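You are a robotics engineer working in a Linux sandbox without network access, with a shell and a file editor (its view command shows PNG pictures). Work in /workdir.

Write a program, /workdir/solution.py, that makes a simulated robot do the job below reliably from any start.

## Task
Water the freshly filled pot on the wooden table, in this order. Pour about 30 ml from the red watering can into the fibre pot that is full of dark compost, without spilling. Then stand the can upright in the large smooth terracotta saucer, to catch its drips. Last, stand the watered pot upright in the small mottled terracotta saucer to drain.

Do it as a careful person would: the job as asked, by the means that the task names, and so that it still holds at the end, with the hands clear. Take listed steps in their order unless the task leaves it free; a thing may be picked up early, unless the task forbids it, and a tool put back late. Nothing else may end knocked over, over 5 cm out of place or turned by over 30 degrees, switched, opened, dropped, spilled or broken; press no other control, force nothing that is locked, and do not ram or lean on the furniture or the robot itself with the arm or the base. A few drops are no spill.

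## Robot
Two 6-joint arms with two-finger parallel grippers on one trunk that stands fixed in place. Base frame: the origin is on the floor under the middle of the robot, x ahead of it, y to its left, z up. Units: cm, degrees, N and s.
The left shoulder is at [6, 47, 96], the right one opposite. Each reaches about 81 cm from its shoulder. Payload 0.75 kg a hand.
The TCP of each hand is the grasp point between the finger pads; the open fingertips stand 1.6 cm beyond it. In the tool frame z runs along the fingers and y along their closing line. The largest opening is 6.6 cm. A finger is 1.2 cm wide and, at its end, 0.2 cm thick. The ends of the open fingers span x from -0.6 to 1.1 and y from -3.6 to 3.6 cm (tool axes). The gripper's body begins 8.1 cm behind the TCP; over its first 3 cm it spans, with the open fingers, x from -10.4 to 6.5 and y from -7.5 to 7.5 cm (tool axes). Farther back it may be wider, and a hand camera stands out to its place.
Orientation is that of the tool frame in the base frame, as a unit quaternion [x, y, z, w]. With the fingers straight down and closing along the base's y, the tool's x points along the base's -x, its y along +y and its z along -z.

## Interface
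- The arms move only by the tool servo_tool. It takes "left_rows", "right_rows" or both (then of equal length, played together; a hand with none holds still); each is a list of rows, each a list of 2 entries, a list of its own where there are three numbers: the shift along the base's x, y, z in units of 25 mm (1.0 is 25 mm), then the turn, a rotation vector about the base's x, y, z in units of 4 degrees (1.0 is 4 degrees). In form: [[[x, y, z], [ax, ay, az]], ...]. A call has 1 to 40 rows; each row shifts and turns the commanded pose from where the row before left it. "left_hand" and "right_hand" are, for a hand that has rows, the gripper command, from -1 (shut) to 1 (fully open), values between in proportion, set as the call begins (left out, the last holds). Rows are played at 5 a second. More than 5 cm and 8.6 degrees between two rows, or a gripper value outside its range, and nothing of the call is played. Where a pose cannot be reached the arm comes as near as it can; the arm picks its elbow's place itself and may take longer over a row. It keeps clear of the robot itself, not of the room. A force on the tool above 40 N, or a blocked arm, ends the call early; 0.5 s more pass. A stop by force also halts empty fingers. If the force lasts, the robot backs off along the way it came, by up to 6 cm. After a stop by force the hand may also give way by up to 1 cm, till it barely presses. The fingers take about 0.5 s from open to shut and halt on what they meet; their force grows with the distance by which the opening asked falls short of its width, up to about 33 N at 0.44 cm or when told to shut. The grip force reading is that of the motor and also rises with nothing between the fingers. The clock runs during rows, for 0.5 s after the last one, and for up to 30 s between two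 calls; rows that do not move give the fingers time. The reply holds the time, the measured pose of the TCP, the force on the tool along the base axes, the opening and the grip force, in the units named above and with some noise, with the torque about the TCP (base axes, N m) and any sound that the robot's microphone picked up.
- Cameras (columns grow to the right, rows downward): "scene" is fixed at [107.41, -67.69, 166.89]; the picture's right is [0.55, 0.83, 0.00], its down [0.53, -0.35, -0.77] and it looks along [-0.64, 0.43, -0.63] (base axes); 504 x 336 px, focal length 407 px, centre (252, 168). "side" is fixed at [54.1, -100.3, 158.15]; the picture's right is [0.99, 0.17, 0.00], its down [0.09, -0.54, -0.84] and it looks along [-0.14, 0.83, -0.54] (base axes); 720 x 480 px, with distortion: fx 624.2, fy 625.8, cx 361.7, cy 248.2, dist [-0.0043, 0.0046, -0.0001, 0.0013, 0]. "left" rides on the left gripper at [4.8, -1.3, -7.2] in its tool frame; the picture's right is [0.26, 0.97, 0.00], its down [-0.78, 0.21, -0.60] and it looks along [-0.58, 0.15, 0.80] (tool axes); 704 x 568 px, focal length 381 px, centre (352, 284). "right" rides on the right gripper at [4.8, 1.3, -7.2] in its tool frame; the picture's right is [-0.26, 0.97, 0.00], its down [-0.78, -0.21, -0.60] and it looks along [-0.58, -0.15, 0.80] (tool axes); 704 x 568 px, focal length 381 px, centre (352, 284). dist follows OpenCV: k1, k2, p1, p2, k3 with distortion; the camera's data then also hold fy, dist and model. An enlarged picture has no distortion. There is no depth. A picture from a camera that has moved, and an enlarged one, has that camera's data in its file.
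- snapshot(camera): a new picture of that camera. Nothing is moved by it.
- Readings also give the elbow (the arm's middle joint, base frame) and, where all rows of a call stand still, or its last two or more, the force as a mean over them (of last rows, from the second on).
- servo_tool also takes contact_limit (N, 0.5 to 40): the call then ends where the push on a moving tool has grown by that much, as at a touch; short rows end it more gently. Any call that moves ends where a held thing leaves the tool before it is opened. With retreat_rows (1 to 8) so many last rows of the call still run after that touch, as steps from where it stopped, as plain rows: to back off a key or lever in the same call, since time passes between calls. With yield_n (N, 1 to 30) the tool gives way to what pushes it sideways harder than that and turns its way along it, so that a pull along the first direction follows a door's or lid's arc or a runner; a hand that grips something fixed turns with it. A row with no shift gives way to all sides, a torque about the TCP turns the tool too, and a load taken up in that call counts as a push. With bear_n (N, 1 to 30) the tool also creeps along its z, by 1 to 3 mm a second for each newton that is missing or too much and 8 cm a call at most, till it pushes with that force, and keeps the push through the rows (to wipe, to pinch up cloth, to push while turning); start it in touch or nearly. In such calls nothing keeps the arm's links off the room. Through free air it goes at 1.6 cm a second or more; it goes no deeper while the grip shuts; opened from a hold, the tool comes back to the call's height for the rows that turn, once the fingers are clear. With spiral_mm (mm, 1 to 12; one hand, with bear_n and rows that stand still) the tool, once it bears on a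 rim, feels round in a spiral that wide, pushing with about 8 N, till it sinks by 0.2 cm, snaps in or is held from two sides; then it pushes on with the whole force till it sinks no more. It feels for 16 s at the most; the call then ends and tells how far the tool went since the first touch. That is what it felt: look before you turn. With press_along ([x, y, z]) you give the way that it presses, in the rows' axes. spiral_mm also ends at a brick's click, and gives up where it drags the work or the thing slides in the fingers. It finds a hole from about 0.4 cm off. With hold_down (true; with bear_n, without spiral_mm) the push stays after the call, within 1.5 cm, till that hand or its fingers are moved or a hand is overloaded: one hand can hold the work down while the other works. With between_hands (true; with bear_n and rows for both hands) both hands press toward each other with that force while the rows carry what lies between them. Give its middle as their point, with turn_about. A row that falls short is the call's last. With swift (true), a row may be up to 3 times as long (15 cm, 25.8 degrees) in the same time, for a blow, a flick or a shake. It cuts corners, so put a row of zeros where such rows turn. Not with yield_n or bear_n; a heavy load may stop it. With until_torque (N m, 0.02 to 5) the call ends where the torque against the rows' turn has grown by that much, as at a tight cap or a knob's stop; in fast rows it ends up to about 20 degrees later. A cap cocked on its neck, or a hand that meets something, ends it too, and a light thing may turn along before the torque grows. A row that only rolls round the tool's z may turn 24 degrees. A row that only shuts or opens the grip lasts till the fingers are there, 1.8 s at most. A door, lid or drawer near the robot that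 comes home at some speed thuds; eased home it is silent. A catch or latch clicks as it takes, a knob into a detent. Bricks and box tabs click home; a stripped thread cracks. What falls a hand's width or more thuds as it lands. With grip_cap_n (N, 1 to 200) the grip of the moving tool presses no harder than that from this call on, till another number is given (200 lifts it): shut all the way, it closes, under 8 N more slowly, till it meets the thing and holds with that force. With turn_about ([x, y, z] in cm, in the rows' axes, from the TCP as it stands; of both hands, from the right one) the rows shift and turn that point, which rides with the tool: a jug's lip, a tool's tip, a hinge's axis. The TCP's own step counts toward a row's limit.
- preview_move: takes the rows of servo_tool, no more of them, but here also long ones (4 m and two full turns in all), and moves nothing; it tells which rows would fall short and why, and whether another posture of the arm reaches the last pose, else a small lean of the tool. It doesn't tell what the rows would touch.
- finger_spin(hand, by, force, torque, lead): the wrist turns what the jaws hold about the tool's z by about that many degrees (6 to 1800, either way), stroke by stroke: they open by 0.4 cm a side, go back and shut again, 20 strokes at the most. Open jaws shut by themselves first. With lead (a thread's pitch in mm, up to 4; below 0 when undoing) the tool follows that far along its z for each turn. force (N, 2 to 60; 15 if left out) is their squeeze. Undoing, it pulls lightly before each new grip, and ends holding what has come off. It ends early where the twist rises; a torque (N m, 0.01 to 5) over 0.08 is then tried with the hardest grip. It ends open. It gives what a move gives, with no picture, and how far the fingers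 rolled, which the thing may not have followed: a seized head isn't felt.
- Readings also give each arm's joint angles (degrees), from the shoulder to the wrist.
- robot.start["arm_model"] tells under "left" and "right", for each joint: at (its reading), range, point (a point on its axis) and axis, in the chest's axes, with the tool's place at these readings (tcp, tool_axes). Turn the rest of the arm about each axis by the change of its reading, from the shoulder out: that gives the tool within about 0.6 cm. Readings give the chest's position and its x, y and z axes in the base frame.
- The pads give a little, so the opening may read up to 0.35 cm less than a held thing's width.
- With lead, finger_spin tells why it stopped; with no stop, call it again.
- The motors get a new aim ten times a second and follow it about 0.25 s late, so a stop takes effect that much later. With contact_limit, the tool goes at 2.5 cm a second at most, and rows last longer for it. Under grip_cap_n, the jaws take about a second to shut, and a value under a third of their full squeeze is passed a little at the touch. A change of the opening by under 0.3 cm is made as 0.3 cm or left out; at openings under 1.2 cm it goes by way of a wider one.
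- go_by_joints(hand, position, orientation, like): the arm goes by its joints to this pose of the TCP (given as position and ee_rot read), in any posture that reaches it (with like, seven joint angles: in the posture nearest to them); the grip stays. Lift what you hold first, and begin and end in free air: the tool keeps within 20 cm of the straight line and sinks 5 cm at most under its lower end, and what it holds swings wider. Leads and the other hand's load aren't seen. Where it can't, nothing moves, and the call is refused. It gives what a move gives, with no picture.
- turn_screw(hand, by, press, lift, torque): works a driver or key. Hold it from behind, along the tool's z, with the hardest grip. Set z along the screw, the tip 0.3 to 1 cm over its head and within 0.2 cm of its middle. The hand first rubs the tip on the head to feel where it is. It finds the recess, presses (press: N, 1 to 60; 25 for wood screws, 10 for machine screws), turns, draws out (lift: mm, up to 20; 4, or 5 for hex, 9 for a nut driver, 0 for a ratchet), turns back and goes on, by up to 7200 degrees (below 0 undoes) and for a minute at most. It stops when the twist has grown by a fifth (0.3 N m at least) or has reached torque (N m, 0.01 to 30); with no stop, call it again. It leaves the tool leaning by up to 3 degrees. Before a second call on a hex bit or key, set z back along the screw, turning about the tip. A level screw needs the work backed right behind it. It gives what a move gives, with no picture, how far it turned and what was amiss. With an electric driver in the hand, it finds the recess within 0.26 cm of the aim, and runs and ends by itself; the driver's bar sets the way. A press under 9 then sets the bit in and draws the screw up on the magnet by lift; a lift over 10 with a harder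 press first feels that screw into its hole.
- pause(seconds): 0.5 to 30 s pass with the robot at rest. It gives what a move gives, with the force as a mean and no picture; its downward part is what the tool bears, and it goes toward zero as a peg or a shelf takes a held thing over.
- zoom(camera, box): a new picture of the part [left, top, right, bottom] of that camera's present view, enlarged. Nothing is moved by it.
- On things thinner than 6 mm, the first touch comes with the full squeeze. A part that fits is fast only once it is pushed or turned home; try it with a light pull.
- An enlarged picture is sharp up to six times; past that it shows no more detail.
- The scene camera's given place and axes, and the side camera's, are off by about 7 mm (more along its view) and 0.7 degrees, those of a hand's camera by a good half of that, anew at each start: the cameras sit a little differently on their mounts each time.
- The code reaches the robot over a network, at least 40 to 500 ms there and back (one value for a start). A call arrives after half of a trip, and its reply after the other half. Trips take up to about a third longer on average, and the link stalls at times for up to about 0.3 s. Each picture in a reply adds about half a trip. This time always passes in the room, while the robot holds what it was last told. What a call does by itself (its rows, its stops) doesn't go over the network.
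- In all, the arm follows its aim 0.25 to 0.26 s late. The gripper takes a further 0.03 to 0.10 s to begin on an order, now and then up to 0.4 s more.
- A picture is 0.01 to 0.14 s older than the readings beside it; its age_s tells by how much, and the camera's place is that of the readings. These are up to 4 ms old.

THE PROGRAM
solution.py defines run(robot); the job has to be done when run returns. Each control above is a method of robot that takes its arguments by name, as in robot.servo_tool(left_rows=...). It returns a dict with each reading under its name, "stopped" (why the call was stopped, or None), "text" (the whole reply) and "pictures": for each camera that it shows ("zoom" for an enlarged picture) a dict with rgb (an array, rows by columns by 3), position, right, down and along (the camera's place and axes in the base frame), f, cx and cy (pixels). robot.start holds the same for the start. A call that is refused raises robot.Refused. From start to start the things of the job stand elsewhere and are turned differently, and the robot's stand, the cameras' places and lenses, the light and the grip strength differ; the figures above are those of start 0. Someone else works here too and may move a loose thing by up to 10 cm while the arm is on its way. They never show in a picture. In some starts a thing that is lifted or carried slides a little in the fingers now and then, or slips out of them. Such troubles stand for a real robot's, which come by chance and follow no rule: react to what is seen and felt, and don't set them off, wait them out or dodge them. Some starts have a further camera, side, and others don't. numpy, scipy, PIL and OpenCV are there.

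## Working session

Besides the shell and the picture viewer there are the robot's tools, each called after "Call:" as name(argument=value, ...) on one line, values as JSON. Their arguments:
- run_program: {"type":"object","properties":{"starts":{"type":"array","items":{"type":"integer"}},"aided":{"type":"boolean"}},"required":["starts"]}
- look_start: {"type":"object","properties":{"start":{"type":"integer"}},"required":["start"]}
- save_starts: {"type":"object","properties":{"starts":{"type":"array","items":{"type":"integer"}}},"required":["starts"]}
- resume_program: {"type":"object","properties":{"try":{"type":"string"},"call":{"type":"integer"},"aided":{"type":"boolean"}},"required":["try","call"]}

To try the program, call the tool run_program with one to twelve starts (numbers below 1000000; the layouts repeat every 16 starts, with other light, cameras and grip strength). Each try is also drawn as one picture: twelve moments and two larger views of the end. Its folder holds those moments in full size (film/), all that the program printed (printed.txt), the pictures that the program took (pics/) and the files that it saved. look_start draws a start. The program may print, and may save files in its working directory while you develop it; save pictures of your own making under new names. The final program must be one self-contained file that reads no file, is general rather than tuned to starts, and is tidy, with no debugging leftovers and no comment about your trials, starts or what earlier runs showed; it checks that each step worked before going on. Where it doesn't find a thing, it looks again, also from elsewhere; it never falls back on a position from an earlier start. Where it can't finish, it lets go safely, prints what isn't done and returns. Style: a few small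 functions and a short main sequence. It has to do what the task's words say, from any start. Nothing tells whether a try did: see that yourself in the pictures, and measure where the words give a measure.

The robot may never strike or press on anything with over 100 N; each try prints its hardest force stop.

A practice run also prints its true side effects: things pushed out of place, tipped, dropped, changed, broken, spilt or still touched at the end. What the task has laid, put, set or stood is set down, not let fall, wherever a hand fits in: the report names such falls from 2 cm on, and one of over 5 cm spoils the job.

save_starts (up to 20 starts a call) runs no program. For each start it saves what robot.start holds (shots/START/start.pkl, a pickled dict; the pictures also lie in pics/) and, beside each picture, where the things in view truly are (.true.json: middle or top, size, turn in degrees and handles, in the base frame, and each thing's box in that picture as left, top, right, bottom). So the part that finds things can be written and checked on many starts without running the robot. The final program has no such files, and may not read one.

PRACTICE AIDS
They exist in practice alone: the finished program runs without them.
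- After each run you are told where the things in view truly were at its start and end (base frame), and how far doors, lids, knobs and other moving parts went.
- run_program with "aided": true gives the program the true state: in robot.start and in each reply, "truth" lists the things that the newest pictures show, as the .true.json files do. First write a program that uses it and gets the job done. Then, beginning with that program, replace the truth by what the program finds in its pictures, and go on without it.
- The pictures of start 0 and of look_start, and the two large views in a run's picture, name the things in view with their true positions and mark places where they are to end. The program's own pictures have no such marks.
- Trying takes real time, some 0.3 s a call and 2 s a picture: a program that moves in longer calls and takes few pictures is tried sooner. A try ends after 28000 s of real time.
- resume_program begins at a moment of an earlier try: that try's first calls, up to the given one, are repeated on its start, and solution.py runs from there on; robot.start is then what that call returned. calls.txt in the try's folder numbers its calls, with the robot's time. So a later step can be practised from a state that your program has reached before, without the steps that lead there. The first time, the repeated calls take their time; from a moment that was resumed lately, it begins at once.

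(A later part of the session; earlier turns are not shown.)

```bash
cd /workdir && ls && wc -l src/*.py && cat mk.sh && cat src/a_geo.py src/b_things.py
```

```text
__pycache__
dev
mk.sh
my
pics
runs
shots
solution.py
src
start0
tab.py
  102 src/a_geo.py
   86 src/b_things.py
  255 src/c_see.py
  202 src/d_arm.py
  168 src/e_plan.py
  335 src/f_job.py
 1148 total
#!/bin/sh
cd /workdir; cat src/*.py > solution.py; [ "$1" = final ] || cat dev/dbg.py >> solution.py; python3 -m py_compile solution.py
"""Water the filled pot, then stand the can and the pot in their saucers.

The right arm handles the can and the left arm the pot. The arms' readings are
too coarse for fine work, so each hand finds its grasp with its own camera, and
the free hand's camera watches the pour and the setting down. The amount poured
is read from the waterline inside the can.

Lengths are in cm, angles in degrees; poses are 4 x 4 matrices in the base frame.
"""
import collections
import contextlib
import functools

import cv2
import numpy as np
from scipy.interpolate import CubicSpline
from scipy.ndimage import map_coordinates
from scipy.optimize import brentq
from scipy.spatial.transform import Rotation

DOSE, DOSE_SLACK = 30.0, 2.0        # ml to pour, and how much less will do
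TABLE = 85.0                        # height of the table top
WORK_AREA = np.array([[25, -55], [90, 50]])
UP = np.array([0, 0, 1.0])


class Setback(Exception):
    """A step did not work; it may be tried again."""


# ---------------------------------------------------------------- geometry

def unit(v):
    v = np.asarray(v, float)
    return v / np.linalg.norm(v, axis=-1, keepdims=True)


def pose(axes, place=(0, 0, 0)):
    T = np.eye(4)
    T[:3, :3], T[:3, 3] = axes, place
    return T


def shift(x=0.0, y=0.0, z=0.0):
    return pose(np.eye(3), (x, y, z))


def turn(x=0.0, y=0.0, z=0.0):
    return pose(cv2.Rodrigues(np.radians([x, y, z]))[0])


def inv(T):
    return pose(T[:3, :3].T, -T[:3, :3].T @ T[:3, 3])


def carry(T, points):
    """Points given in the frame T, expressed in the frame that T is given in."""
    return np.asarray(points, float) @ T[:3, :3].T + T[:3, 3]


def step_between(A, B):
    """The shift and the rotation vector that take pose A to pose B."""
    return B[:3, 3] - A[:3, 3], Rotation.from_matrix(B[:3, :3] @ A[:3, :3].T).as_rotvec(degrees=True)


def stepped(T, move, spin):
    return pose(turn(*spin)[:3, :3] @ T[:3, :3], T[:3, 3] + move)


def distance(A, B):
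    return np.linalg.norm(A[:3, 3] - B[:3, 3])


def heading(T):
    return np.degrees(np.arctan2(T[1, 0], T[0, 0]))


def lean(T, up=UP):
    return np.degrees(np.arccos(np.clip(T[:3, 2] @ up, -1, 1)))


def axes_from(z, y):
    """Right-handed axes with this z, and y as near to the given one as can be."""
    z = unit(z)
    y = unit(y - z * np.dot(y, z))
    return np.c_[np.cross(y, z), y, z]


def oval(a, b, z, count=12):
    t = np.linspace(0, 2 * np.pi, count, endpoint=False)
    return np.c_[a * np.cos(t), b * np.sin(t), np.full(count, z)]


def placed(T, balls):
    return np.c_[carry(T, balls[:, :3]), balls[:, 3]]


def gap(a, b):
    """The least distance between two sets of balls (x, y, z, radius)."""
    return (np.linalg.norm(a[:, None, :3] - b[:, :3], axis=2) - a[:, None, 3] - b[:, 3]).min()


# ---------------------------------------------------------------- shapes of the things

def lathe(profile, per_cm=1.0):
    """A surface grid of level ovals; the profile's rows are (z, half length[, half width])."""
    rows = np.array(profile, float)
    rows = np.vstack([np.linspace(a, b, 1 + int(per_cm * (b[0] - a[0])), endpoint=False)
                      for a, b in zip(rows, rows[1:])] + [rows[-1]])
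    return np.array([oval(row[1], row[-1], row[0], 48) for row in rows])


def tube(knots, count):
    """A surface grid along a curve in the xz plane; knots are (x, z, half depth, half width)."""
    curve, s = CubicSpline(range(len(knots)), knots), np.linspace(0, len(knots) - 1, count)
    section = oval(1, 1, 0, 24)
    return np.array([[x, 0, z] + section[:, :1] * a * [-dz, 0, dx] - section[:, 1:2] * [0, b, 0]
                     for (x, z, a, b), (dx, dz) in zip(curve(s), unit(curve(s, 1)[:, :2]))])


def capped(grid):
    """The grid with both ends folded in, so that their edges show in an outline."""
    def fold(end, next_to_it, scale):
        middle = end.mean(0)
        return [middle + (end - middle) * scale + 0.03 * unit(middle - next_to_it.mean(0))]
    return np.concatenate([fold(grid[0], grid[1], 0.9), fold(grid[0], grid[1], 0.97), grid,
                           fold(grid[-1], grid[-2], 0.97), fold(grid[-1], grid[-2], 0.9)])


def normals(grid):
    along = unit(np.diff(grid, axis=0))
    along = np.concatenate([along[:1], along[1:] + along[:-1], along[-1:]])
    n = unit(np.cross(np.roll(grid, -1, 1) - np.roll(grid, 1, 1), along))
    mid = len(grid) // 2
    return n * np.sign(np.sum(n[mid] * (grid[mid] - grid[mid].mean(0))))


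class Thing:
    """A thing's looks, in a frame whose origin is the middle of its foot.

    patch: the surfaces that show its colour; tint: that colour as log red/green and
    log blue/green; rest: the height its foot stands at; balls: its bulk;
    sure: the share of its outline that has to match a picture.
    """

    def __init__(self, name, grids, tint, balls, rest=TABLE, patch=None, sure=0.55):
        self.name, self.tint, self.rest, self.sure = name, np.array(tint), rest, sure
        self.surfaces = [(grid, normals(grid)) for grid in grids]
        self.patch = patch or grids
        self.balls = np.array(balls, float)
        points = np.concatenate([grid.reshape(-1, 3) for grid in grids])
        low, high = points.min(0), points.max(0)
        self.middle, self.size = (low + high) / 2, high - low


CAN_BODY = np.array([[0, 5.62, 3.75], [0.15, 5.89, 4.05], [0.5, 5.99, 4.13], [2, 5.92, 4.08], [6, 5.79, 4.0],
                     [7.2, 5.74, 3.98], [8, 5.56, 3.84], [9, 4.87, 3.38], [10, 4.15, 2.88],
                     [10.52, 3.84, 2.7], [11.03, 3.71, 2.59], [11.16, 3.69, 2.58]])
CAN_HANDLE = [[3.38, 10.53, 0.45, 0.68], [2.69, 13.07, 0.5, 0.77], [1.38, 15.18, 0.51, 0.75],
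              [-1.0, 16.02, 0.57, 0.72], [-3.68, 15.51, 0.53, 0.74], [-5.9, 13.63, 0.5, 0.78],
              [-7.36, 10.6, 0.51, 0.76], [-7.73, 7.19, 0.5, 0.77], [-7.03, 4.41, 0.52, 0.75],
              [-5.71, 2.31, 0.54, 0.76]]
CAN_SPOUT = [[5.09, 2.94, 1.71, 1.32], [9.0, 5.61, 1.01, 0.91], [12.07, 8.54, 0.75, 0.72],
             [14.67, 11.69, 0.59, 0.59], [16.5, 14.12, 0.57, 0.56]]
CAN_STRUT = [[3.4, 10.56, 0.5, 0.23], [11.71, 9.37, 0.51, 0.23]]
CAN_LIP = np.array([16.9, 0, 13.85])        # where the water leaves the spout
CAN_MOUTH = 11.1                            # height of the filling hole
CAN = Thing('watering can',
            [capped(lathe(CAN_BODY, 0.6)), tube(CAN_HANDLE, 37), capped(tube(CAN_SPOUT, 21)), tube(CAN_STRUT, 12)],
            (1.05, -0.11),
            [[-2.3, 0, 3.5, 4.6], [2.3, 0, 3.5, 4.6], [0, 0, 8, 4.6], [-6.5, 0, 7, 2.5], [-6, 0, 12, 2.3],
             [-2, 0, 14.5, 2.3], [2, 0, 13.5, 2.3], [8.5, 0, 6, 2.6], [11.5, 0, 8.5, 1.8], [14, 0, 11, 1.6],
             [16, 0, 13.5, 1.3]])

POT_WALL = [[0, 1.88], [0.3, 2.05], [4.2, 2.69], [4.6, 2.85], [5.4, 3.02], [5.7, 3.12], [5.9, 3.1]]
POT_TOP, POT_MOUTH = 5.85, 2.84
POT = Thing('filled pot', [capped(lathe(POT_WALL, 3))], (0.31, -0.36), [[0, 0, 2, 2.8], [0, 0, 4.2, 3.4]],
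            rest=TABLE + 1.5, patch=[lathe([[5.6, 2.7], [5.8, 2.7]])], sure=0.45)

SAUCER_WALL = np.array([[0, 6.3], [0.2, 6.5], [2.3, 7.35], [2.55, 7.5], [2.72, 7.45], [2.8, 7.3]])
SAUCER_FLOOR = 0.28                         # height of the floor, as a share of the saucer's height
LARGE_SAUCER, SMALL_SAUCER = (
    Thing(name, [capped(lathe(SAUCER_WALL * scale, 2))], (0.51, -0.39), np.c_[oval(6, 6, 1) * scale, [2] * 12])
    for name, scale in (('large saucer', 1.004), ('small saucer', 0.752)))

FINGER_END = np.array([[1.15, 4.05, 0.0], [0.82, 3.3, 1.6], [-0.16, 3.27, 1.6], [-0.5, 3.27, 0.0]])
```

```bash
cd /workdir && cat src/c_see.py src/d_arm.py
```

```text
# ---------------------------------------------------------------- seeing

class View:
    """A picture together with its camera."""

    def __init__(self, picture):
        self.axes = np.array([picture[key] for key in ('right', 'down', 'along')], float)
        self.eye = np.array(picture['position'], float)
        self.f, self.centre = picture['f'], np.array([picture['cx'], picture['cy']])
        self.rgb = cv2.GaussianBlur(np.asarray(picture['rgb'], np.float32), (0, 0), 0.7)
        self.shape = self.rgb.shape[:2]
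        logs = np.log(cv2.GaussianBlur(self.rgb, (0, 0), 0.7) + 6)
        self.light, self.tint = logs[..., 1], logs[..., ::2] - logs[..., 1:2]
        self.grey = self.off_tint((0, 0)) < 0.22

    def depth(self, points):
        return (points - self.eye) @ self.axes[2]

    def project(self, points):
        p = (points - self.eye) @ self.axes.T
        return self.centre + self.f * p[..., :2] / np.maximum(p[..., 2:], 0.1)

    def ray(self, pixels):
        p = (np.asarray(pixels) - self.centre) / self.f
        return unit(p @ self.axes[:2] + self.axes[2])

    def at_height(self, pixels, z):
        ray = self.ray(pixels)
        return self.eye + ray * (z - self.eye[2]) / ray[..., 2:]

    def holds(self, pixels, margin=4):
        return np.all((pixels > margin) & (pixels < np.array(self.shape[::-1]) - margin), axis=-1)

    def cover(self, grids, T):
        """The mask of what the surfaces cover at pose T."""
        mask = np.zeros(self.shape, np.uint8)
        for grid in grids:
            pixels = np.round((np.clip(self.project(carry(T, grid)), -9e3, 9e3) - 0.5) * 8).astype(np.int32)
            for i in range(len(grid) - 1):
                cv2.fillConvexPoly(mask, cv2.convexHull(pixels[i:i + 2].reshape(-1, 2)), 1, 8, 3)
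        return mask

    def off_tint(self, tint):
        return np.linalg.norm(self.tint - np.float32(tint), axis=2)

    def coloured(self, thing):
        """The mask of what has the thing's colour."""
        if thing is CAN:
            return self.tint.sum(2) > 0.55
        if thing is POT:
            smooth = cv2.blur(self.tint, (3, 3))
            return (self.light < 3.85) & (smooth[..., 0] - smooth[..., 1] > 0.25) & (smooth[..., 0] < 0.6)
        return (self.off_tint(thing.tint) < 0.15) & (self.light > 3.8)


def sample(layer, pixels):
    return map_coordinates(layer, [pixels[..., 1] - 0.5, pixels[..., 0] - 0.5], order=1, mode='nearest')


def on_picture(view, points, outward):
    """The points' pixels, and the outward directions there."""
    return view.project(points), unit(outward @ view.axes[:2].T)


def outline(view, thing, T):
    """Points of the thing's outline at pose T, and the surface normals there."""
    eye, found = carry(inv(T), view.eye), []
    for grid, n in thing.surfaces:
        data = np.dstack([grid, n, np.sum(n * (grid - eye), 2)])
        for a, b in ((data, np.roll(data, -1, 1)), (data[:-1], data[1:])):
            grazing = a[..., 6] * b[..., 6] < 0
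            a, b = a[grazing], b[grazing]
            found.append(a + (b - a) * a[:, 6:] / (a[:, 6:] - b[:, 6:]))
    found = np.concatenate(found)
    points, outward = carry(T, found[:, :3]), found[:, 3:6] @ T[:3, :3].T
    pixels, n = on_picture(view, points, outward)
    free = sample(view.cover([grid for grid, _ in thing.surfaces], T), pixels + 2.5 * n) == 0
    return points[free], outward[free]


def line_edge(view, points):
    """A line's points, and its normals across the view, to the right of the way it runs."""
    return points, unit(np.cross(points - view.eye, np.gradient(points, axis=0)))


def near_rim(view, T):
    """The pot's rim where it cuts off the view of the compost."""
    points, outward = line_edge(view, carry(T, oval(POT_MOUTH, POT_MOUTH, POT_TOP, 60)))
    near = np.sum(unit(points - points.mean(0)) * unit(view.eye - points), 1) > -0.1
    return points[near], outward[near]


def finger_ends(view, T):
    """The edges of the open fingers' ends, for the tool at pose T."""
    lines = [line_edge(view, carry(T, np.linspace(a, b, 14)[1:-1][::side] * [1, side, 1]))
             for a, b in zip(FINGER_END, FINGER_END[1:]) for side in (1, -1)]
    return tuple(np.concatenate(part) for part in zip(*lines))


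def contours(view, thing, T):
    """The thing's kinds of edge: where they lie at a pose, and a layer that falls outward across them."""
    whole = functools.partial(outline, view, thing)
    if thing is CAN:
        return [(whole, view.rgb @ np.float32([1, -2, 1]))]
    hidden = np.where(cv2.dilate(np.uint8(view.coloured(CAN)), np.ones((5, 5))), np.nan, 0)
    if thing is POT:
        wall = (view.cover([POT.surfaces[0][0]], T) > view.cover(POT.patch, T)) & (view.light > 3.6) & ~view.grey
        tint = np.median(view.tint[wall], 0) if wall.any() else POT.tint
        return [(whole, hidden - 200 * view.off_tint(tint)),
                (functools.partial(near_rim, view), hidden - 60 * view.light)]
    shine = cv2.GaussianBlur(cv2.dilate(view.rgb[..., 0], np.ones((7, 7))), (0, 0), 3) + 20
    return [(whole, hidden + cv2.GaussianBlur(view.rgb @ np.float32([200, -320, 80]), (0, 0), 0.7) / shine)]


def edge_offsets(layer, pixels, n, reach):
    """How far along n the layer falls most steeply, and whether that is a clear edge."""
    s = np.arange(-reach - 1, reach + 1.01, 0.5)
    values = sample(layer, pixels[:, None] + s[:, None] * n[:, None])
    fall, s = np.nan_to_num(values[:, :-4] - values[:, 4:]) / 2, s[2:-2]
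    best = np.argmax(fall * np.exp(-0.5 * (s / reach) ** 2), 1)
    inner = np.clip(best, 1, len(s) - 2)
    a, b, c = (fall[np.arange(len(best)), inner + k] for k in (-1, 0, 1))
    fine = np.clip(0.5 * (a - c) / np.minimum(a - 2 * b + c, -1e-6), -1, 1)
    return s[inner] + 0.5 * fine, (b > 5) & (best == inner)


def edge_misfit(view, kinds, T, reach):
    """For each edge point: its offset in pixels, that offset's slope against a move of the pose,
    whether a clear edge was found, and whether anything stands in the way."""
    parts = []
    for where, layer in kinds:
        points, outward = where(T)
        pixels, n = on_picture(view, points, outward)
        offset, clear = edge_offsets(layer, pixels, n, reach)
        slope = np.stack([np.sum((view.project(points + 0.01 * e) - pixels) * n, 1) * 100 for e in np.eye(3)], 1)
        inside = view.holds(pixels)
        blocked = ~inside | np.isnan(sample(layer, pixels)) | (sample(np.uint8(view.grey), pixels - 2 * n) > 0)
        parts.append((offset, np.c_[slope, np.radians(np.cross(points - T[:3, 3], slope))], clear & inside, blocked))
    return (np.concatenate(part) for part in zip(*parts))


def fit_edges(view, kinds, guess, slack, px_per_cm):
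    """The pose at which the edges match the picture, and the share of them that do.

    slack: how far x, y, z and the turns about them may well be from the guess.
    """
    T, stiffness = guess, 1 / np.array(slack) ** 2
    for reach in np.maximum(np.array([1.2, 0.9, 0.6, 0.45, 0.3, 0.2, 0.15, 0.15]) * px_per_cm, 2.5).round():
        offset, slope, clear, blocked = edge_misfit(view, kinds, T, reach)
        if clear.sum() < 12:
            return guess, 0.0
        weight = clear / (1 + (offset / (0.3 * reach)) ** 2) / (0.5 * reach) ** 2
        change = np.linalg.solve(slope.T @ (slope * weight[:, None]) + np.diag(stiffness),
                                 slope.T @ (weight * offset) + stiffness * np.concatenate(step_between(T, guess)))
        T = stepped(T, change[:3], change[3:])
    matched = clear & (abs(offset) < max(1.2, 0.08 * px_per_cm))
    return T, matched.sum() / max(np.sum(matched | ~blocked), 0.5 * len(offset))


def fit(view, thing, guess, slack):
    if not view.cover(thing.patch, guess).any():
        return guess, 0.0
    px_per_cm = view.f / max(np.linalg.norm(carry(guess, thing.middle) - view.eye), 8)
    return fit_edges(view, contours(view, thing, guess), guess, slack, px_per_cm)


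def slide_onto(view, thing, T, reach):
    """Pose T moved across the view, by up to reach, onto the best patch of the thing's colour."""
    middle = carry(T, thing.patch[0].mean((0, 1)))
    px_per_cm = view.f / max(view.depth(middle), 5)
    pad, patch = int(reach * px_per_cm) + 1, np.float32(view.cover(thing.patch, T))
    if patch.sum() < 9:
        return T
    band = np.ones((int(0.4 * px_per_cm) * 2 + 3,) * 2)
    inner, outer = patch - cv2.erode(patch, band), cv2.dilate(patch, band) - patch
    x, y, w, h = cv2.boundingRect(np.uint8(patch + outer))
    template = (patch / patch.sum() + (0.5 * inner - outer) / max(outer.sum(), 1))[y:y + h, x:x + w]
    field = np.pad(np.float32(view.coloured(thing)), pad)[y:y + h + 2 * pad, x:x + w + 2 * pad]
    best = np.array(cv2.minMaxLoc(cv2.matchTemplate(field, template, cv2.TM_CCORR))[3]) - pad
    ray = view.ray(view.project(middle) + best)
    return shift(*view.eye + ray * view.depth(middle) / (ray @ view.axes[2]) - middle) @ T


def guesses(view, thing):
    """Poses on the table at which the thing may stand, the likeliest first."""
    mask, found = np.uint8(view.coloured(thing)), []
    _, labels, stats, centres = cv2.connectedComponentsWithStats(cv2.morphologyEx(mask, cv2.MORPH_OPEN, np.ones((3, 3))))
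    height = thing.patch[0][..., 2].mean()
    for label in 1 + np.flatnonzero(stats[1:, 4] > 25):
        place = view.at_height(centres[label], thing.rest + height) - height * UP
        if view.depth(place) < 8 or np.any(place[:2] < WORK_AREA[0]) or np.any(place[:2] > WORK_AREA[1]):
            continue
        if not 0.25 < stats[label, 4] / max(view.cover(thing.patch, shift(*place)).sum(), 1) < 3:
            continue
        for angle in range(0, 360, 15) if thing is CAN else [0]:
            T = slide_onto(view, thing, shift(*place) @ turn(z=angle), 0.3 * thing.size[0])
            patch, blob = view.cover(thing.patch, T) > 0, labels == label
            found.append((np.sum(patch & (mask > 0)) / np.sum(patch | blob), T))
    return [T for share, T in sorted(found, key=lambda item: -item[0])[:3] if share > 0.3]


# ---------------------------------------------------------------- the water in the can

def outside_cavity(points):
    """Above zero for points, in the can's frame, that lie beyond its inner wall."""
    length, width = (np.interp(points[..., 2], CAN_BODY[2:, 0], CAN_BODY[2:, k] - 0.15) for k in (1, 2))
    return np.hypot(points[..., 0] / length, points[..., 1] / width) - 1


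CELL = 0.2
CAVITY = np.mgrid[-5.9:6:CELL, -4.1:4.2:CELL, 0.3:10:CELL].reshape(3, -1).T
CAVITY = CAVITY[outside_cavity(CAVITY) < 0]


def volume_below(up, level):
    """The ml that the can holds below a plane given in its own frame."""
    return CELL ** 3 * np.clip((level - CAVITY @ up) / CELL + 0.5, 0, 1).sum()


def tilt_for(volume, head):
    """The tilt at which that much water stands head cm above the lip."""
    def excess(tilt):
        up = turn(y=-tilt)[:3, 2]
        return volume_below(up, up @ CAN_LIP + head) - volume
    return brentq(excess, 0, 85, xtol=0.02)


def waterline(view, can):
    """Points, in the can's frame, where the water seen through the filling hole meets the far wall."""
    hole = view.cover([lathe([[CAN_MOUTH - 0.1, 3.2, 2.15], [CAN_MOUTH, 3.2, 2.15]])], can)
    handle = cv2.dilate(view.cover([CAN.surfaces[1][0]], can), np.ones((7, 7)))
    water = np.uint8(view.tint[..., 0] < 0.35)
    row, column = np.nonzero((water > cv2.erode(water, np.ones((3, 3)))) & (hole > handle))
    slope = np.gradient(cv2.GaussianBlur(np.float32(water), (0, 0), 2))
    pixels, n = np.c_[column, row] + 0.5, unit(1e-9 - np.c_[slope[1][row, column], slope[0][row, column]])
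    offset, clear = edge_offsets(view.rgb @ np.float32([-1, 1, 1]), pixels, n, 3)
    eye = carry(inv(can), view.eye)
    clear &= n @ unit(view.axes[:2] @ can[:3, 1]) * -np.sign(eye[1]) > 0.75
    rays = view.ray(pixels + offset[:, None] * n)[clear] @ can[:3, :3]
    near = (CAN_MOUTH - eye[2]) / rays[:, 2:]
    for half in 10 * 0.5 ** np.arange(14):
        near += half * (outside_cavity(eye + (near + half) * rays) < 0)[:, None]
    return eye + near * rays


def water_volume(view, can, up):
    """The ml in the can, by its waterline."""
    normal = up @ can[:3, :3]
    heights = waterline(view, can) @ normal
    alike = abs(heights[:, None] - heights) < 0.2
    if alike.sum(1).max(initial=0) < 12:
        raise Setback('the waterline does not show')
    return volume_below(normal, heights[alike[alike.sum(1).argmax()]].mean())


# ---------------------------------------------------------------- the arms

JOINTS = [0, 1, 3, 4, 5, 6]                             # the readings that belong to real joints
JOINT_AXES = [2, 1, 1, 2, 1, 2]
SAG = np.array([0, 0.185, 0.1, 0.5, 0.4, 0.4])          # degrees that a joint gives per N m of the arm's weight
GIVE = np.array([0, 0.45, 0.2, 1.0, 1.0, 1.0])          # the same per N m of a load
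STICK = np.array([0.11, 0.36, 0.18, 0.15, 0.15, 0.12])  # degrees that it trails by friction
RUB = np.array([0, 0.095, 0.07, 0.05, 0.05, 0.05])      # and so many more per N m
TUCKED = [-10, 75]                                      # shoulder and elbow of an arm that is drawn in
SETTLED = np.array([0.14, 0.16, 0.2, 0.5, 0.5, 0.5])
FINGERS = np.array([[0, y * side, z, r] for side in (1, -1)
                    for y, z, r in ((3.4, 0, 1.6), (3.9, -2.3, 1.6), (4.3, -4.8, 2.1))])
HAND = np.vstack([FINGERS, [[0, 0, -6, 3.5], [0, 5.5, -9.6, 2.6], [0, -5.5, -9.6, 2.6], [0, 0, -10, 3.5],
                            [4.3, 0, -9.3, 2.7], [-4.5, 0, -10.5, 2.5], [-8, 0, -10.3, 3],
                            [0, 0, -14.5, 3.8], [0, 0, -19.5, 4]]])


class Linkage:
    """An arm's kinematics, with the joint angles signed so that both arms are alike."""

    def __init__(self, model, chest):
        shoulder, elbow, wrist = np.array(model['point'])[[1, 3, 5]]
        self.shoulder, self.range = shoulder + chest, np.array(model['range'])[JOINTS]
        self.upper, self.fore, self.hand = np.linalg.norm(np.diff([shoulder, elbow, wrist, model['tcp']], axis=0), axis=1)
        self.sign = np.where(np.equal(JOINT_AXES, 2), np.sign(model['axis'][0][2]), 1)
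        crook = np.degrees(np.arcsin(np.cross(UP, unit(elbow - shoulder)) @ model['axis'][1])) - model['at'][1]
        self.zero = np.array([0, crook, -crook, 0, 0, 0])

    def frames(self, q):
        """The frame after each joint, then the tool's."""
        frames = [shift(*self.shoulder)]
        for length, axis, angle in zip((0, 0, self.upper, 0, self.fore, 0), JOINT_AXES, q + self.zero):
            frames.append(frames[-1] @ shift(z=length) @ turn(*angle * np.eye(3)[axis]))
        return np.array(frames[1:] + [frames[-1] @ shift(z=self.hand)])

    def tool(self, q):
        return self.frames(q)[-1]

    def postures(self, T):
        """The joint angles, with the elbow up, that reach the tool pose T."""
        x, y, z = T[:3, 3] - self.hand * T[:3, 2] - self.shoulder
        cosine = (x * x + y * y + z * z - self.upper ** 2 - self.fore ** 2) / (2 * self.upper * self.fore)
        if abs(cosine) >= 1:
            return []
        bend = np.arccos(cosine)
        lift = np.arctan2(np.hypot(x, y), z) - np.arctan2(np.sin(bend), self.upper / self.fore + cosine)
        arm = np.degrees([np.arctan2(y, x), lift, bend])
        M = (turn(z=arm[0]) @ turn(y=arm[1] + arm[2])).T @ T
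        wrists = ([np.arctan2(s * M[1, 2], s * M[0, 2]), s * np.arccos(np.clip(M[2, 2], -1, 1)),
                   np.arctan2(s * M[2, 1], -s * M[2, 0])] for s in (1, -1))
        return [q for q in (np.r_[arm, np.degrees(wrist)] - self.zero for wrist in wrists) if self.margin(q) > 2]

    def margin(self, q):
        return min((q - self.range[:, 0]).min(), (self.range[:, 1] - q).min())

    def strain(self, q):
        """Small for an easy posture; over 1 near a joint's limit, at full stretch or with a straight wrist."""
        spare_reach = (self.upper + self.fore) * (1 - np.cos(np.radians(q[2] + self.zero[2]) / 2))
        return max(10 / self.margin(q), 2.5 / spare_reach, 20 / (abs(q[4]) + 0.1))

    def line(self, q, goals, about=np.eye(4), step=2.0):
        """The postures, from q on, that take a frame riding with the tool straight through the goals."""
        path = []
        for goal in goals:
            start = self.tool(q) @ about
            move, spin = step_between(start, goal)
            count = 1 + int(max(np.linalg.norm(move), np.linalg.norm(spin) / 2.5) / step)
            for share in np.arange(1, count + 1) / count:
                options = self.postures(stepped(start, move * share, spin * share) @ inv(about))
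                options = [p for p in options if abs(p - q).max() < 30 and p[4] * q[4] > 0]
                if not options:
                    raise Setback('a pose is out of reach')
                q = options[0]
                path.append(q)
        return path

    def balls(self, q):
        frames = self.frames(q)
        forearm = np.linspace(frames[2, :3, 3], frames[4, :3, 3], 5, endpoint=False)
        return np.vstack([placed(frames[-1], HAND), np.c_[forearm, np.full(5, 3.5)]])

    def torques(self, q, load):
        """The N m on each joint from the arm's own weight, and from a load of so many kg below the TCP."""
        frames = self.frames(q)
        places, axes = frames[:, :3, 3], frames[range(6), :3, JOINT_AXES] * -1

        def of(mass, place, last_joint):
            return 0.0981 * mass * np.sum(axes * np.cross(place - places[:6], UP), 1) * (np.arange(6) <= last_joint)
        own = (of(0.8, (places[1] + 2 * places[2]) / 3, 1) + of(0.7, (places[2] + places[4]) / 2, 2)
               + of(0.9, 0.55 * places[4] + 0.45 * places[6], 4))
        return own, of(load[0], carry(frames[-1], load[1]), 5)


class Arm(Linkage):
    """An arm whose moves allow for the sag and the friction of its joints.

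    grip: how it takes the thing it is at; hold: that thing's pose in the tool frame while it is held;
    origin: where it was taken from; bias: how far off level and off the table it stood there by the readings.
    """

    def __init__(self, robot, name, readings):
        super().__init__(robot.start['arm_model'][name], robot.start['chest position'])
        self.robot, self.name, self.readings = robot, name, readings
        self.grip, self.hold, self.origin, self.bias, self.weight_share = None, None, None, np.eye(4), 0.0
        inward = -20 * np.sign(self.shoulder[1])
        self.parked = np.array([inward, *TUCKED, 0, 100, 0])
        self.way, self.trim = np.zeros(6), np.zeros(6)
        self.aim, self.command = self.joints(), self.pose()
        view = View(robot.start['pictures'][name])
        self.camera = inv(self.pose()) @ pose(view.axes.T, view.eye)
        self.field = view.centre / view.f
        self.mount_error, self.mount_score = np.zeros(3), 0.6

    def read(self, what):
        return self.readings[f'{self.name}_{what}']

    def joints(self):
        return np.array(self.read('joint angles'))[JOINTS] * self.sign

    def pose(self):
        return pose(Rotation.from_quat(self.read('ee_rot')).as_matrix(), self.read('position'))

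    def holds(self):
        return self.hold is not None and self.grip.widths[0] < self.read('grip_width') < self.grip.widths[1]

    def bulk(self, q):
        """The balls of the arm and its load."""
        load = [] if self.hold is None else [placed(self.tool(q) @ self.hold, self.grip.thing.balls)]
        return np.vstack([self.balls(q)] + load)

    def lead(self, q):
        """The angles to ask for so that the joints come to rest at q."""
        self.way = np.where(abs(q - self.aim) > 0.02, np.sign(q - self.aim), self.way)
        self.aim = q
        load = (0, np.zeros(3)) if self.hold is None else (self.grip.mass * self.weight_share,
                                                           carry(self.hold, [0, 0, 3.5]))
        own, extra = self.torques(q, load)
        return q - SAG * own - GIVE * extra + self.way * (STICK + RUB * abs(own + extra)) + self.trim

    def call(self, control, **arguments):
        """One call to the robot; a move that is refused, stopped or falls short is a setback."""
        try:
            reply = control(**arguments)
            self.readings.update(reply)
            trouble = reply['stopped'] or next((key for key in reply if 'out of reach' in key), None)
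        except self.robot.Refused as refusal:
            trouble = refusal
        if trouble:
            self.aim, self.command = self.joints(), self.pose()
            raise Setback(f'the {self.name} arm stopped: {trouble}')

    def play(self, path, weight_share=None, **options):
        """Follows the postures, a row each; the share of the load that the arm bears may change on the way."""
        rows, last = [], self.weight_share if weight_share is None else weight_share
        for q, self.weight_share in zip(path, np.linspace(self.weight_share, last, len(path) + 1)[1:]):
            goal = self.tool(self.lead(q))
            move, spin = step_between(self.command, goal)
            count = 1 + int(max(np.linalg.norm(move) / 4.5, np.linalg.norm(spin) / 8))
            rows += [[(move / count / 2.5).tolist(), (spin / count / 4).tolist()]] * count
            self.command = goal
        rows.append([[0, 0, 0], [0, 0, 0]])
        for i in range(0, len(rows), 40):
            self.call(self.robot.servo_tool, **{f'{self.name}_rows': rows[i:i + 40]}, **options)

    def move(self, goal, about=np.eye(4), step=1.0):
        """Goes straight to the goal, then trims the joints till they read as they should."""
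        self.play(self.line(self.aim, [goal], about, step))
        for _ in range(3):
            error = self.aim - self.joints()
            off = abs(error) > SETTLED
            if not off.any():
                break
            self.way = np.where(off, np.sign(error), self.way)
            self.trim = np.clip(self.trim + 0.8 * error * off, -2, 2)
            self.play([self.aim])

    def jump(self, q):
        """Goes to the posture by the joints."""
        self.trim = np.zeros(6)
        q = self.lead(q)
        self.command = self.tool(q)
        self.call(self.robot.go_by_joints, hand=self.name, position=self.command[:3, 3].tolist(),
                  orientation=Rotation.from_matrix(self.command[:3, :3]).as_quat().tolist(),
                  like=np.insert(q * self.sign, 2, 0).tolist())

    def fingers(self, opening, **options):
        self.play([self.aim] * 7, **{f'{self.name}_hand': opening}, **options)

    def look(self):
        """A view from the hand; where the open fingers show well, they tell how the camera sits on its mount."""
        picture = self.robot.snapshot(camera=self.name)['pictures'][self.name]
        view = View(picture)
        if self.read('grip_width') > 6.5:
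            tool = pose(view.axes.T, view.eye) @ inv(self.camera)
            seen, score = fit_edges(view, [(functools.partial(finger_ends, view), -60 * view.light)], tool,
                                    (0.4, 0.4, 0.4, 0.01, 0.01, 0.01), 20)
            if score > self.mount_score:
                self.mount_error, self.mount_score = view.axes @ (tool - seen)[:3, 3], score
        view.eye = view.eye + self.mount_error @ view.axes
        return view
```

```bash
cd /workdir && cat src/e_plan.py
```

```text
# ---------------------------------------------------------------- planning

Grip = collections.namedtuple('Grip', 'thing grasps opening force widths mass lift')
CAN_GRIP = Grip(CAN, [(shift(-2.9, 0, 15.8) @ turn(y=-16) @ turn(z=skew) @ pose(axes_from([0, side, 0], UP * flip)),
                       abs(skew) / 50 + 0.1 * (flip != side))
                      for side in (1, -1) for flip in (1, -1) for skew in (0, -20, 20)],
                opening=0.15, force=200, widths=(0.2, 1.6), mass=0.35, lift=5.0)
POT_GRIP = Grip(POT, [(turn(z=angle) @ shift(-0.4, 0, 3.1) @ turn(y=132), abs(angle) / 100)
                      for angle in range(-75, 76, 15)],
                opening=1.0, force=6, widths=(3.5, 6.3), mass=0.08, lift=3.5)
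APPROACH = [(14, 1.5), (9.5, 0), (5.5, 0), (-0.3, 0)]   # how far behind and above the grasp the hand halts
POUR_TILTS = (15, 25, 42)                               # safe with any filling, about at rest, the steepest


def pouring(tilt):
    """The can, tilted so far with its lip over the pot, in the pot's frame."""
    T = turn(y=tilt) @ shift(*-CAN_LIP)
    return shift(-1.1, 0, max(POT_TOP + 2.6, 2.2 - carry(T, [5.9, 0, 0])[2])) @ T


def clearance(job, arm, path, spare=()):
    """How far the arm stays from the other arm and from the things on the table, except those to spare."""
    other = job.other(arm)
    held = [each.grip.thing for each in (arm, other) if each.hold is not None]
    obstacles = np.vstack([other.bulk(other.aim)] + [placed(job.places[thing], thing.balls) for thing in (CAN, POT)
                                                     if thing not in held + list(spare)])
    return min(gap(arm.bulk(q), obstacles) for q in path)


def headroom(balls):
    """How far the balls stay above the clutter, which is low in the work area and may be tall beside it."""
    x, y, z, r = balls.T
    beside = (x + r > WORK_AREA[0, 0] + 8) & ((y - r < WORK_AREA[0, 1] - 15) | (y + r > WORK_AREA[1, 1] + 2))
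    return (z - r - TABLE - np.where(beside, 22, 4)).min()


def path_cost(job, arm, path, spare=()):
    """Low for a short and easy path with room around it."""
    room = clearance(job, arm, path[::2] + path[-1:], spare)
    strain = max(arm.strain(q) for q in path)
    if room < 2.5 or strain > 1.5:
        raise Setback('there is no clear path')
    return strain ** 2 + 2 / room + len(path) / 40


def ranked(options, plan):
    """The plans that can be made of the options, the cheapest first; a plan is (cost, ...)."""
    plans = []
    for option in options:
        with contextlib.suppress(Setback):
            plans.append(plan(option))
    if not plans:
        raise Setback('no way was found for the arm')
    return sorted(plans, key=lambda item: item[0])


def arc(A, B, centre):
    """Poses from A to B that keep their distance from the centre."""
    a, b = (complex(*(T[:2, 3] - centre[:2])) for T in (A, B))
    move, spin = step_between(A, B)
    for share in (0.25, 0.5, 0.75, 1):
        T, place = stepped(A, move * share, spin * share), a * (b / a) ** share
        T[:2, 3] = centre[:2] + [place.real, place.imag]
        yield T


def plan_pour(job, arm, q, hold):
    """The cost, the pot's frame turned to the way of pouring, and the path that brings the can there."""
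    def plan(angle):
        pot = job.places[POT] @ turn(z=angle)
        path = arm.line(q, arc(arm.tool(q) @ hold, pot @ shift(z=2) @ pouring(0) @ arm.bias, pot[:3, 3]), hold)
        tilts = arm.line(path[-1], [pot @ pouring(tilt) @ arm.bias for tilt in POUR_TILTS], hold)
        return path_cost(job, arm, path + tilts, [CAN, POT]), pot, path
    return ranked(range(0, 360, 10), plan)[0]


def plan_grasp(job, arm, grip):
    """The tool's pose in the thing's frame, and the posture that the approach begins in."""
    place = job.places[grip.thing]

    def stops(grasp):
        return [place @ shift(z=up) @ grasp @ shift(z=-back) for back, up in APPROACH]

    def plan(option):
        grasp, cost, q = option
        path = arm.line(q, stops(grasp)[1:] + [place @ shift(z=grip.lift) @ grasp])
        cost += path_cost(job, arm, path, [grip.thing]) + abs(q[3]) / 500
        if grip.thing is CAN and job.poured < DOSE - DOSE_SLACK:
            cost += plan_pour(job, arm, path[-1], inv(grasp))[0]
        return cost, grasp, q
    arm.bias = np.eye(4)
    return ranked([(grasp, cost, q) for grasp, cost in grip.grasps for q in arm.postures(stops(grasp)[0])], plan)[0][1:]


def drawn_back(tool):
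    """The tool's poses on its way back from a thing."""
    return [tool @ shift(z=-9), shift(z=4) @ tool @ shift(z=-9)]


def plan_seat(job, arm, place):
    """The load's pose when stood at the place, the path that brings it above there, and the postures after that."""
    thing, start = arm.grip.thing, arm.tool(arm.aim) @ arm.hold
    centre = job.places[POT if thing is CAN else CAN][:3, 3]
    kept_free = placed(job.places[POT], np.array([[-6, 0, 8, 6]]))

    def plan(angle):
        seat = shift(*place) @ turn(z=heading(start) + angle)
        over = shift(z=thing.rest - place[2] + arm.grip.lift) @ seat @ arm.bias
        tool = seat @ arm.bias @ inv(arm.hold)
        path = arm.line(arm.aim, arc(start, over, centre), arm.hold)
        sweep = arm.line(path[-1], [tool, *drawn_back(tool)])
        cost = path_cost(job, arm, path + sweep, [POT])
        if thing is CAN:
            facing = unit((job.other(arm).shoulder - place) * [1, 1, 0]) @ tool[:3, 2]
            return cost - facing + 5 / max(gap(placed(seat, CAN.balls), kept_free), 0.1), seat, path, sweep
        return cost + abs(angle) / 60, seat, path, sweep
    return ranked(range(-180, 180, 15), plan)[0][1:]


def hidden_share(eye, points, balls):
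    """The share of the points that the balls hide, or nearly hide, from the eye."""
    rays, centres = points - eye, balls[:, :3] - eye
    reach = np.clip(unit(rays) @ centres.T, 0, np.linalg.norm(rays, axis=1)[:, None])
    miss = np.linalg.norm(unit(rays)[:, None] * reach[..., None] - centres, axis=2) - balls[:, 3]
    return np.clip(1 - miss.min(1), 0, 1).mean()


def plan_view(job, arm, points, frame, direction, spread, keep_off):
    """Postures that show the points, the best first, and keep off the given balls.

    The camera is to lie from the frame's origin in about this direction, or in its mirror image in y.
    """
    dice, views = np.random.default_rng(job.setbacks), []
    for _ in range(4000):
        noise, length = dice.normal(size=3), dice.uniform(19, 45)
        eye = carry(frame, unit(unit(direction) * [1, dice.choice([1, -1]), 1] + noise * spread) * length)
        axes = axes_from(unit(points - eye).mean(0), dice.normal(size=3)) @ turn(*dice.normal((-6, 0), (8, 5)))[:3, :3]
        tool = pose(axes, eye) @ inv(arm.camera)
        for q in arm.postures(tool):
            if arm.strain(q) > 1.5:
                continue
            seen = (points - eye) @ axes
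            outside = np.any(abs(seen[:, :2] / seen[:, 2:]) > arm.field - 0.15, axis=1).mean()
            hidden = hidden_share(eye, points, np.vstack([placed(tool, FINGERS), job.other(arm).balls(job.other(arm).aim)]))
            balls = arm.balls(q)
            room = min(gap(balls, keep_off), headroom(balls))
            if room > 4.5:
                views.append((0.3 * noise @ noise + length / 12 + 8 * (outside + hidden) + 5 / room
                              + abs(q - arm.aim).max() / 150, q))
    return [q for _, q in sorted(views, key=lambda view: view[0])[:8]]


def plan_travel(job, arm, goal):
    """Postures that lead the free arm to the goal through clear space, no more than 40 degrees apart."""
    def between(postures, step):
        return [q for a, b in zip([arm.aim] + postures, postures)
                for q in np.linspace(a, b, 2 + int(abs(b - a).max() / step))[1:]]

    def room(q):
        return min(clearance(job, arm, [q]), headroom(arm.balls(q)))
    first, last = (np.r_[q[0], TUCKED, q[3:]] for q in (arm.aim, goal))
    needed = min(3.5, room(arm.aim) - 0.5, room(goal) - 0.5)
    for way in ([], [first], [last], [first, last], [first, arm.parked, last]):
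        if all(room(q) > needed for q in between(way + [goal], 3)):
            return between(way + [goal], 40)
    raise Setback(f'there is no clear way for the {arm.name} arm')
```

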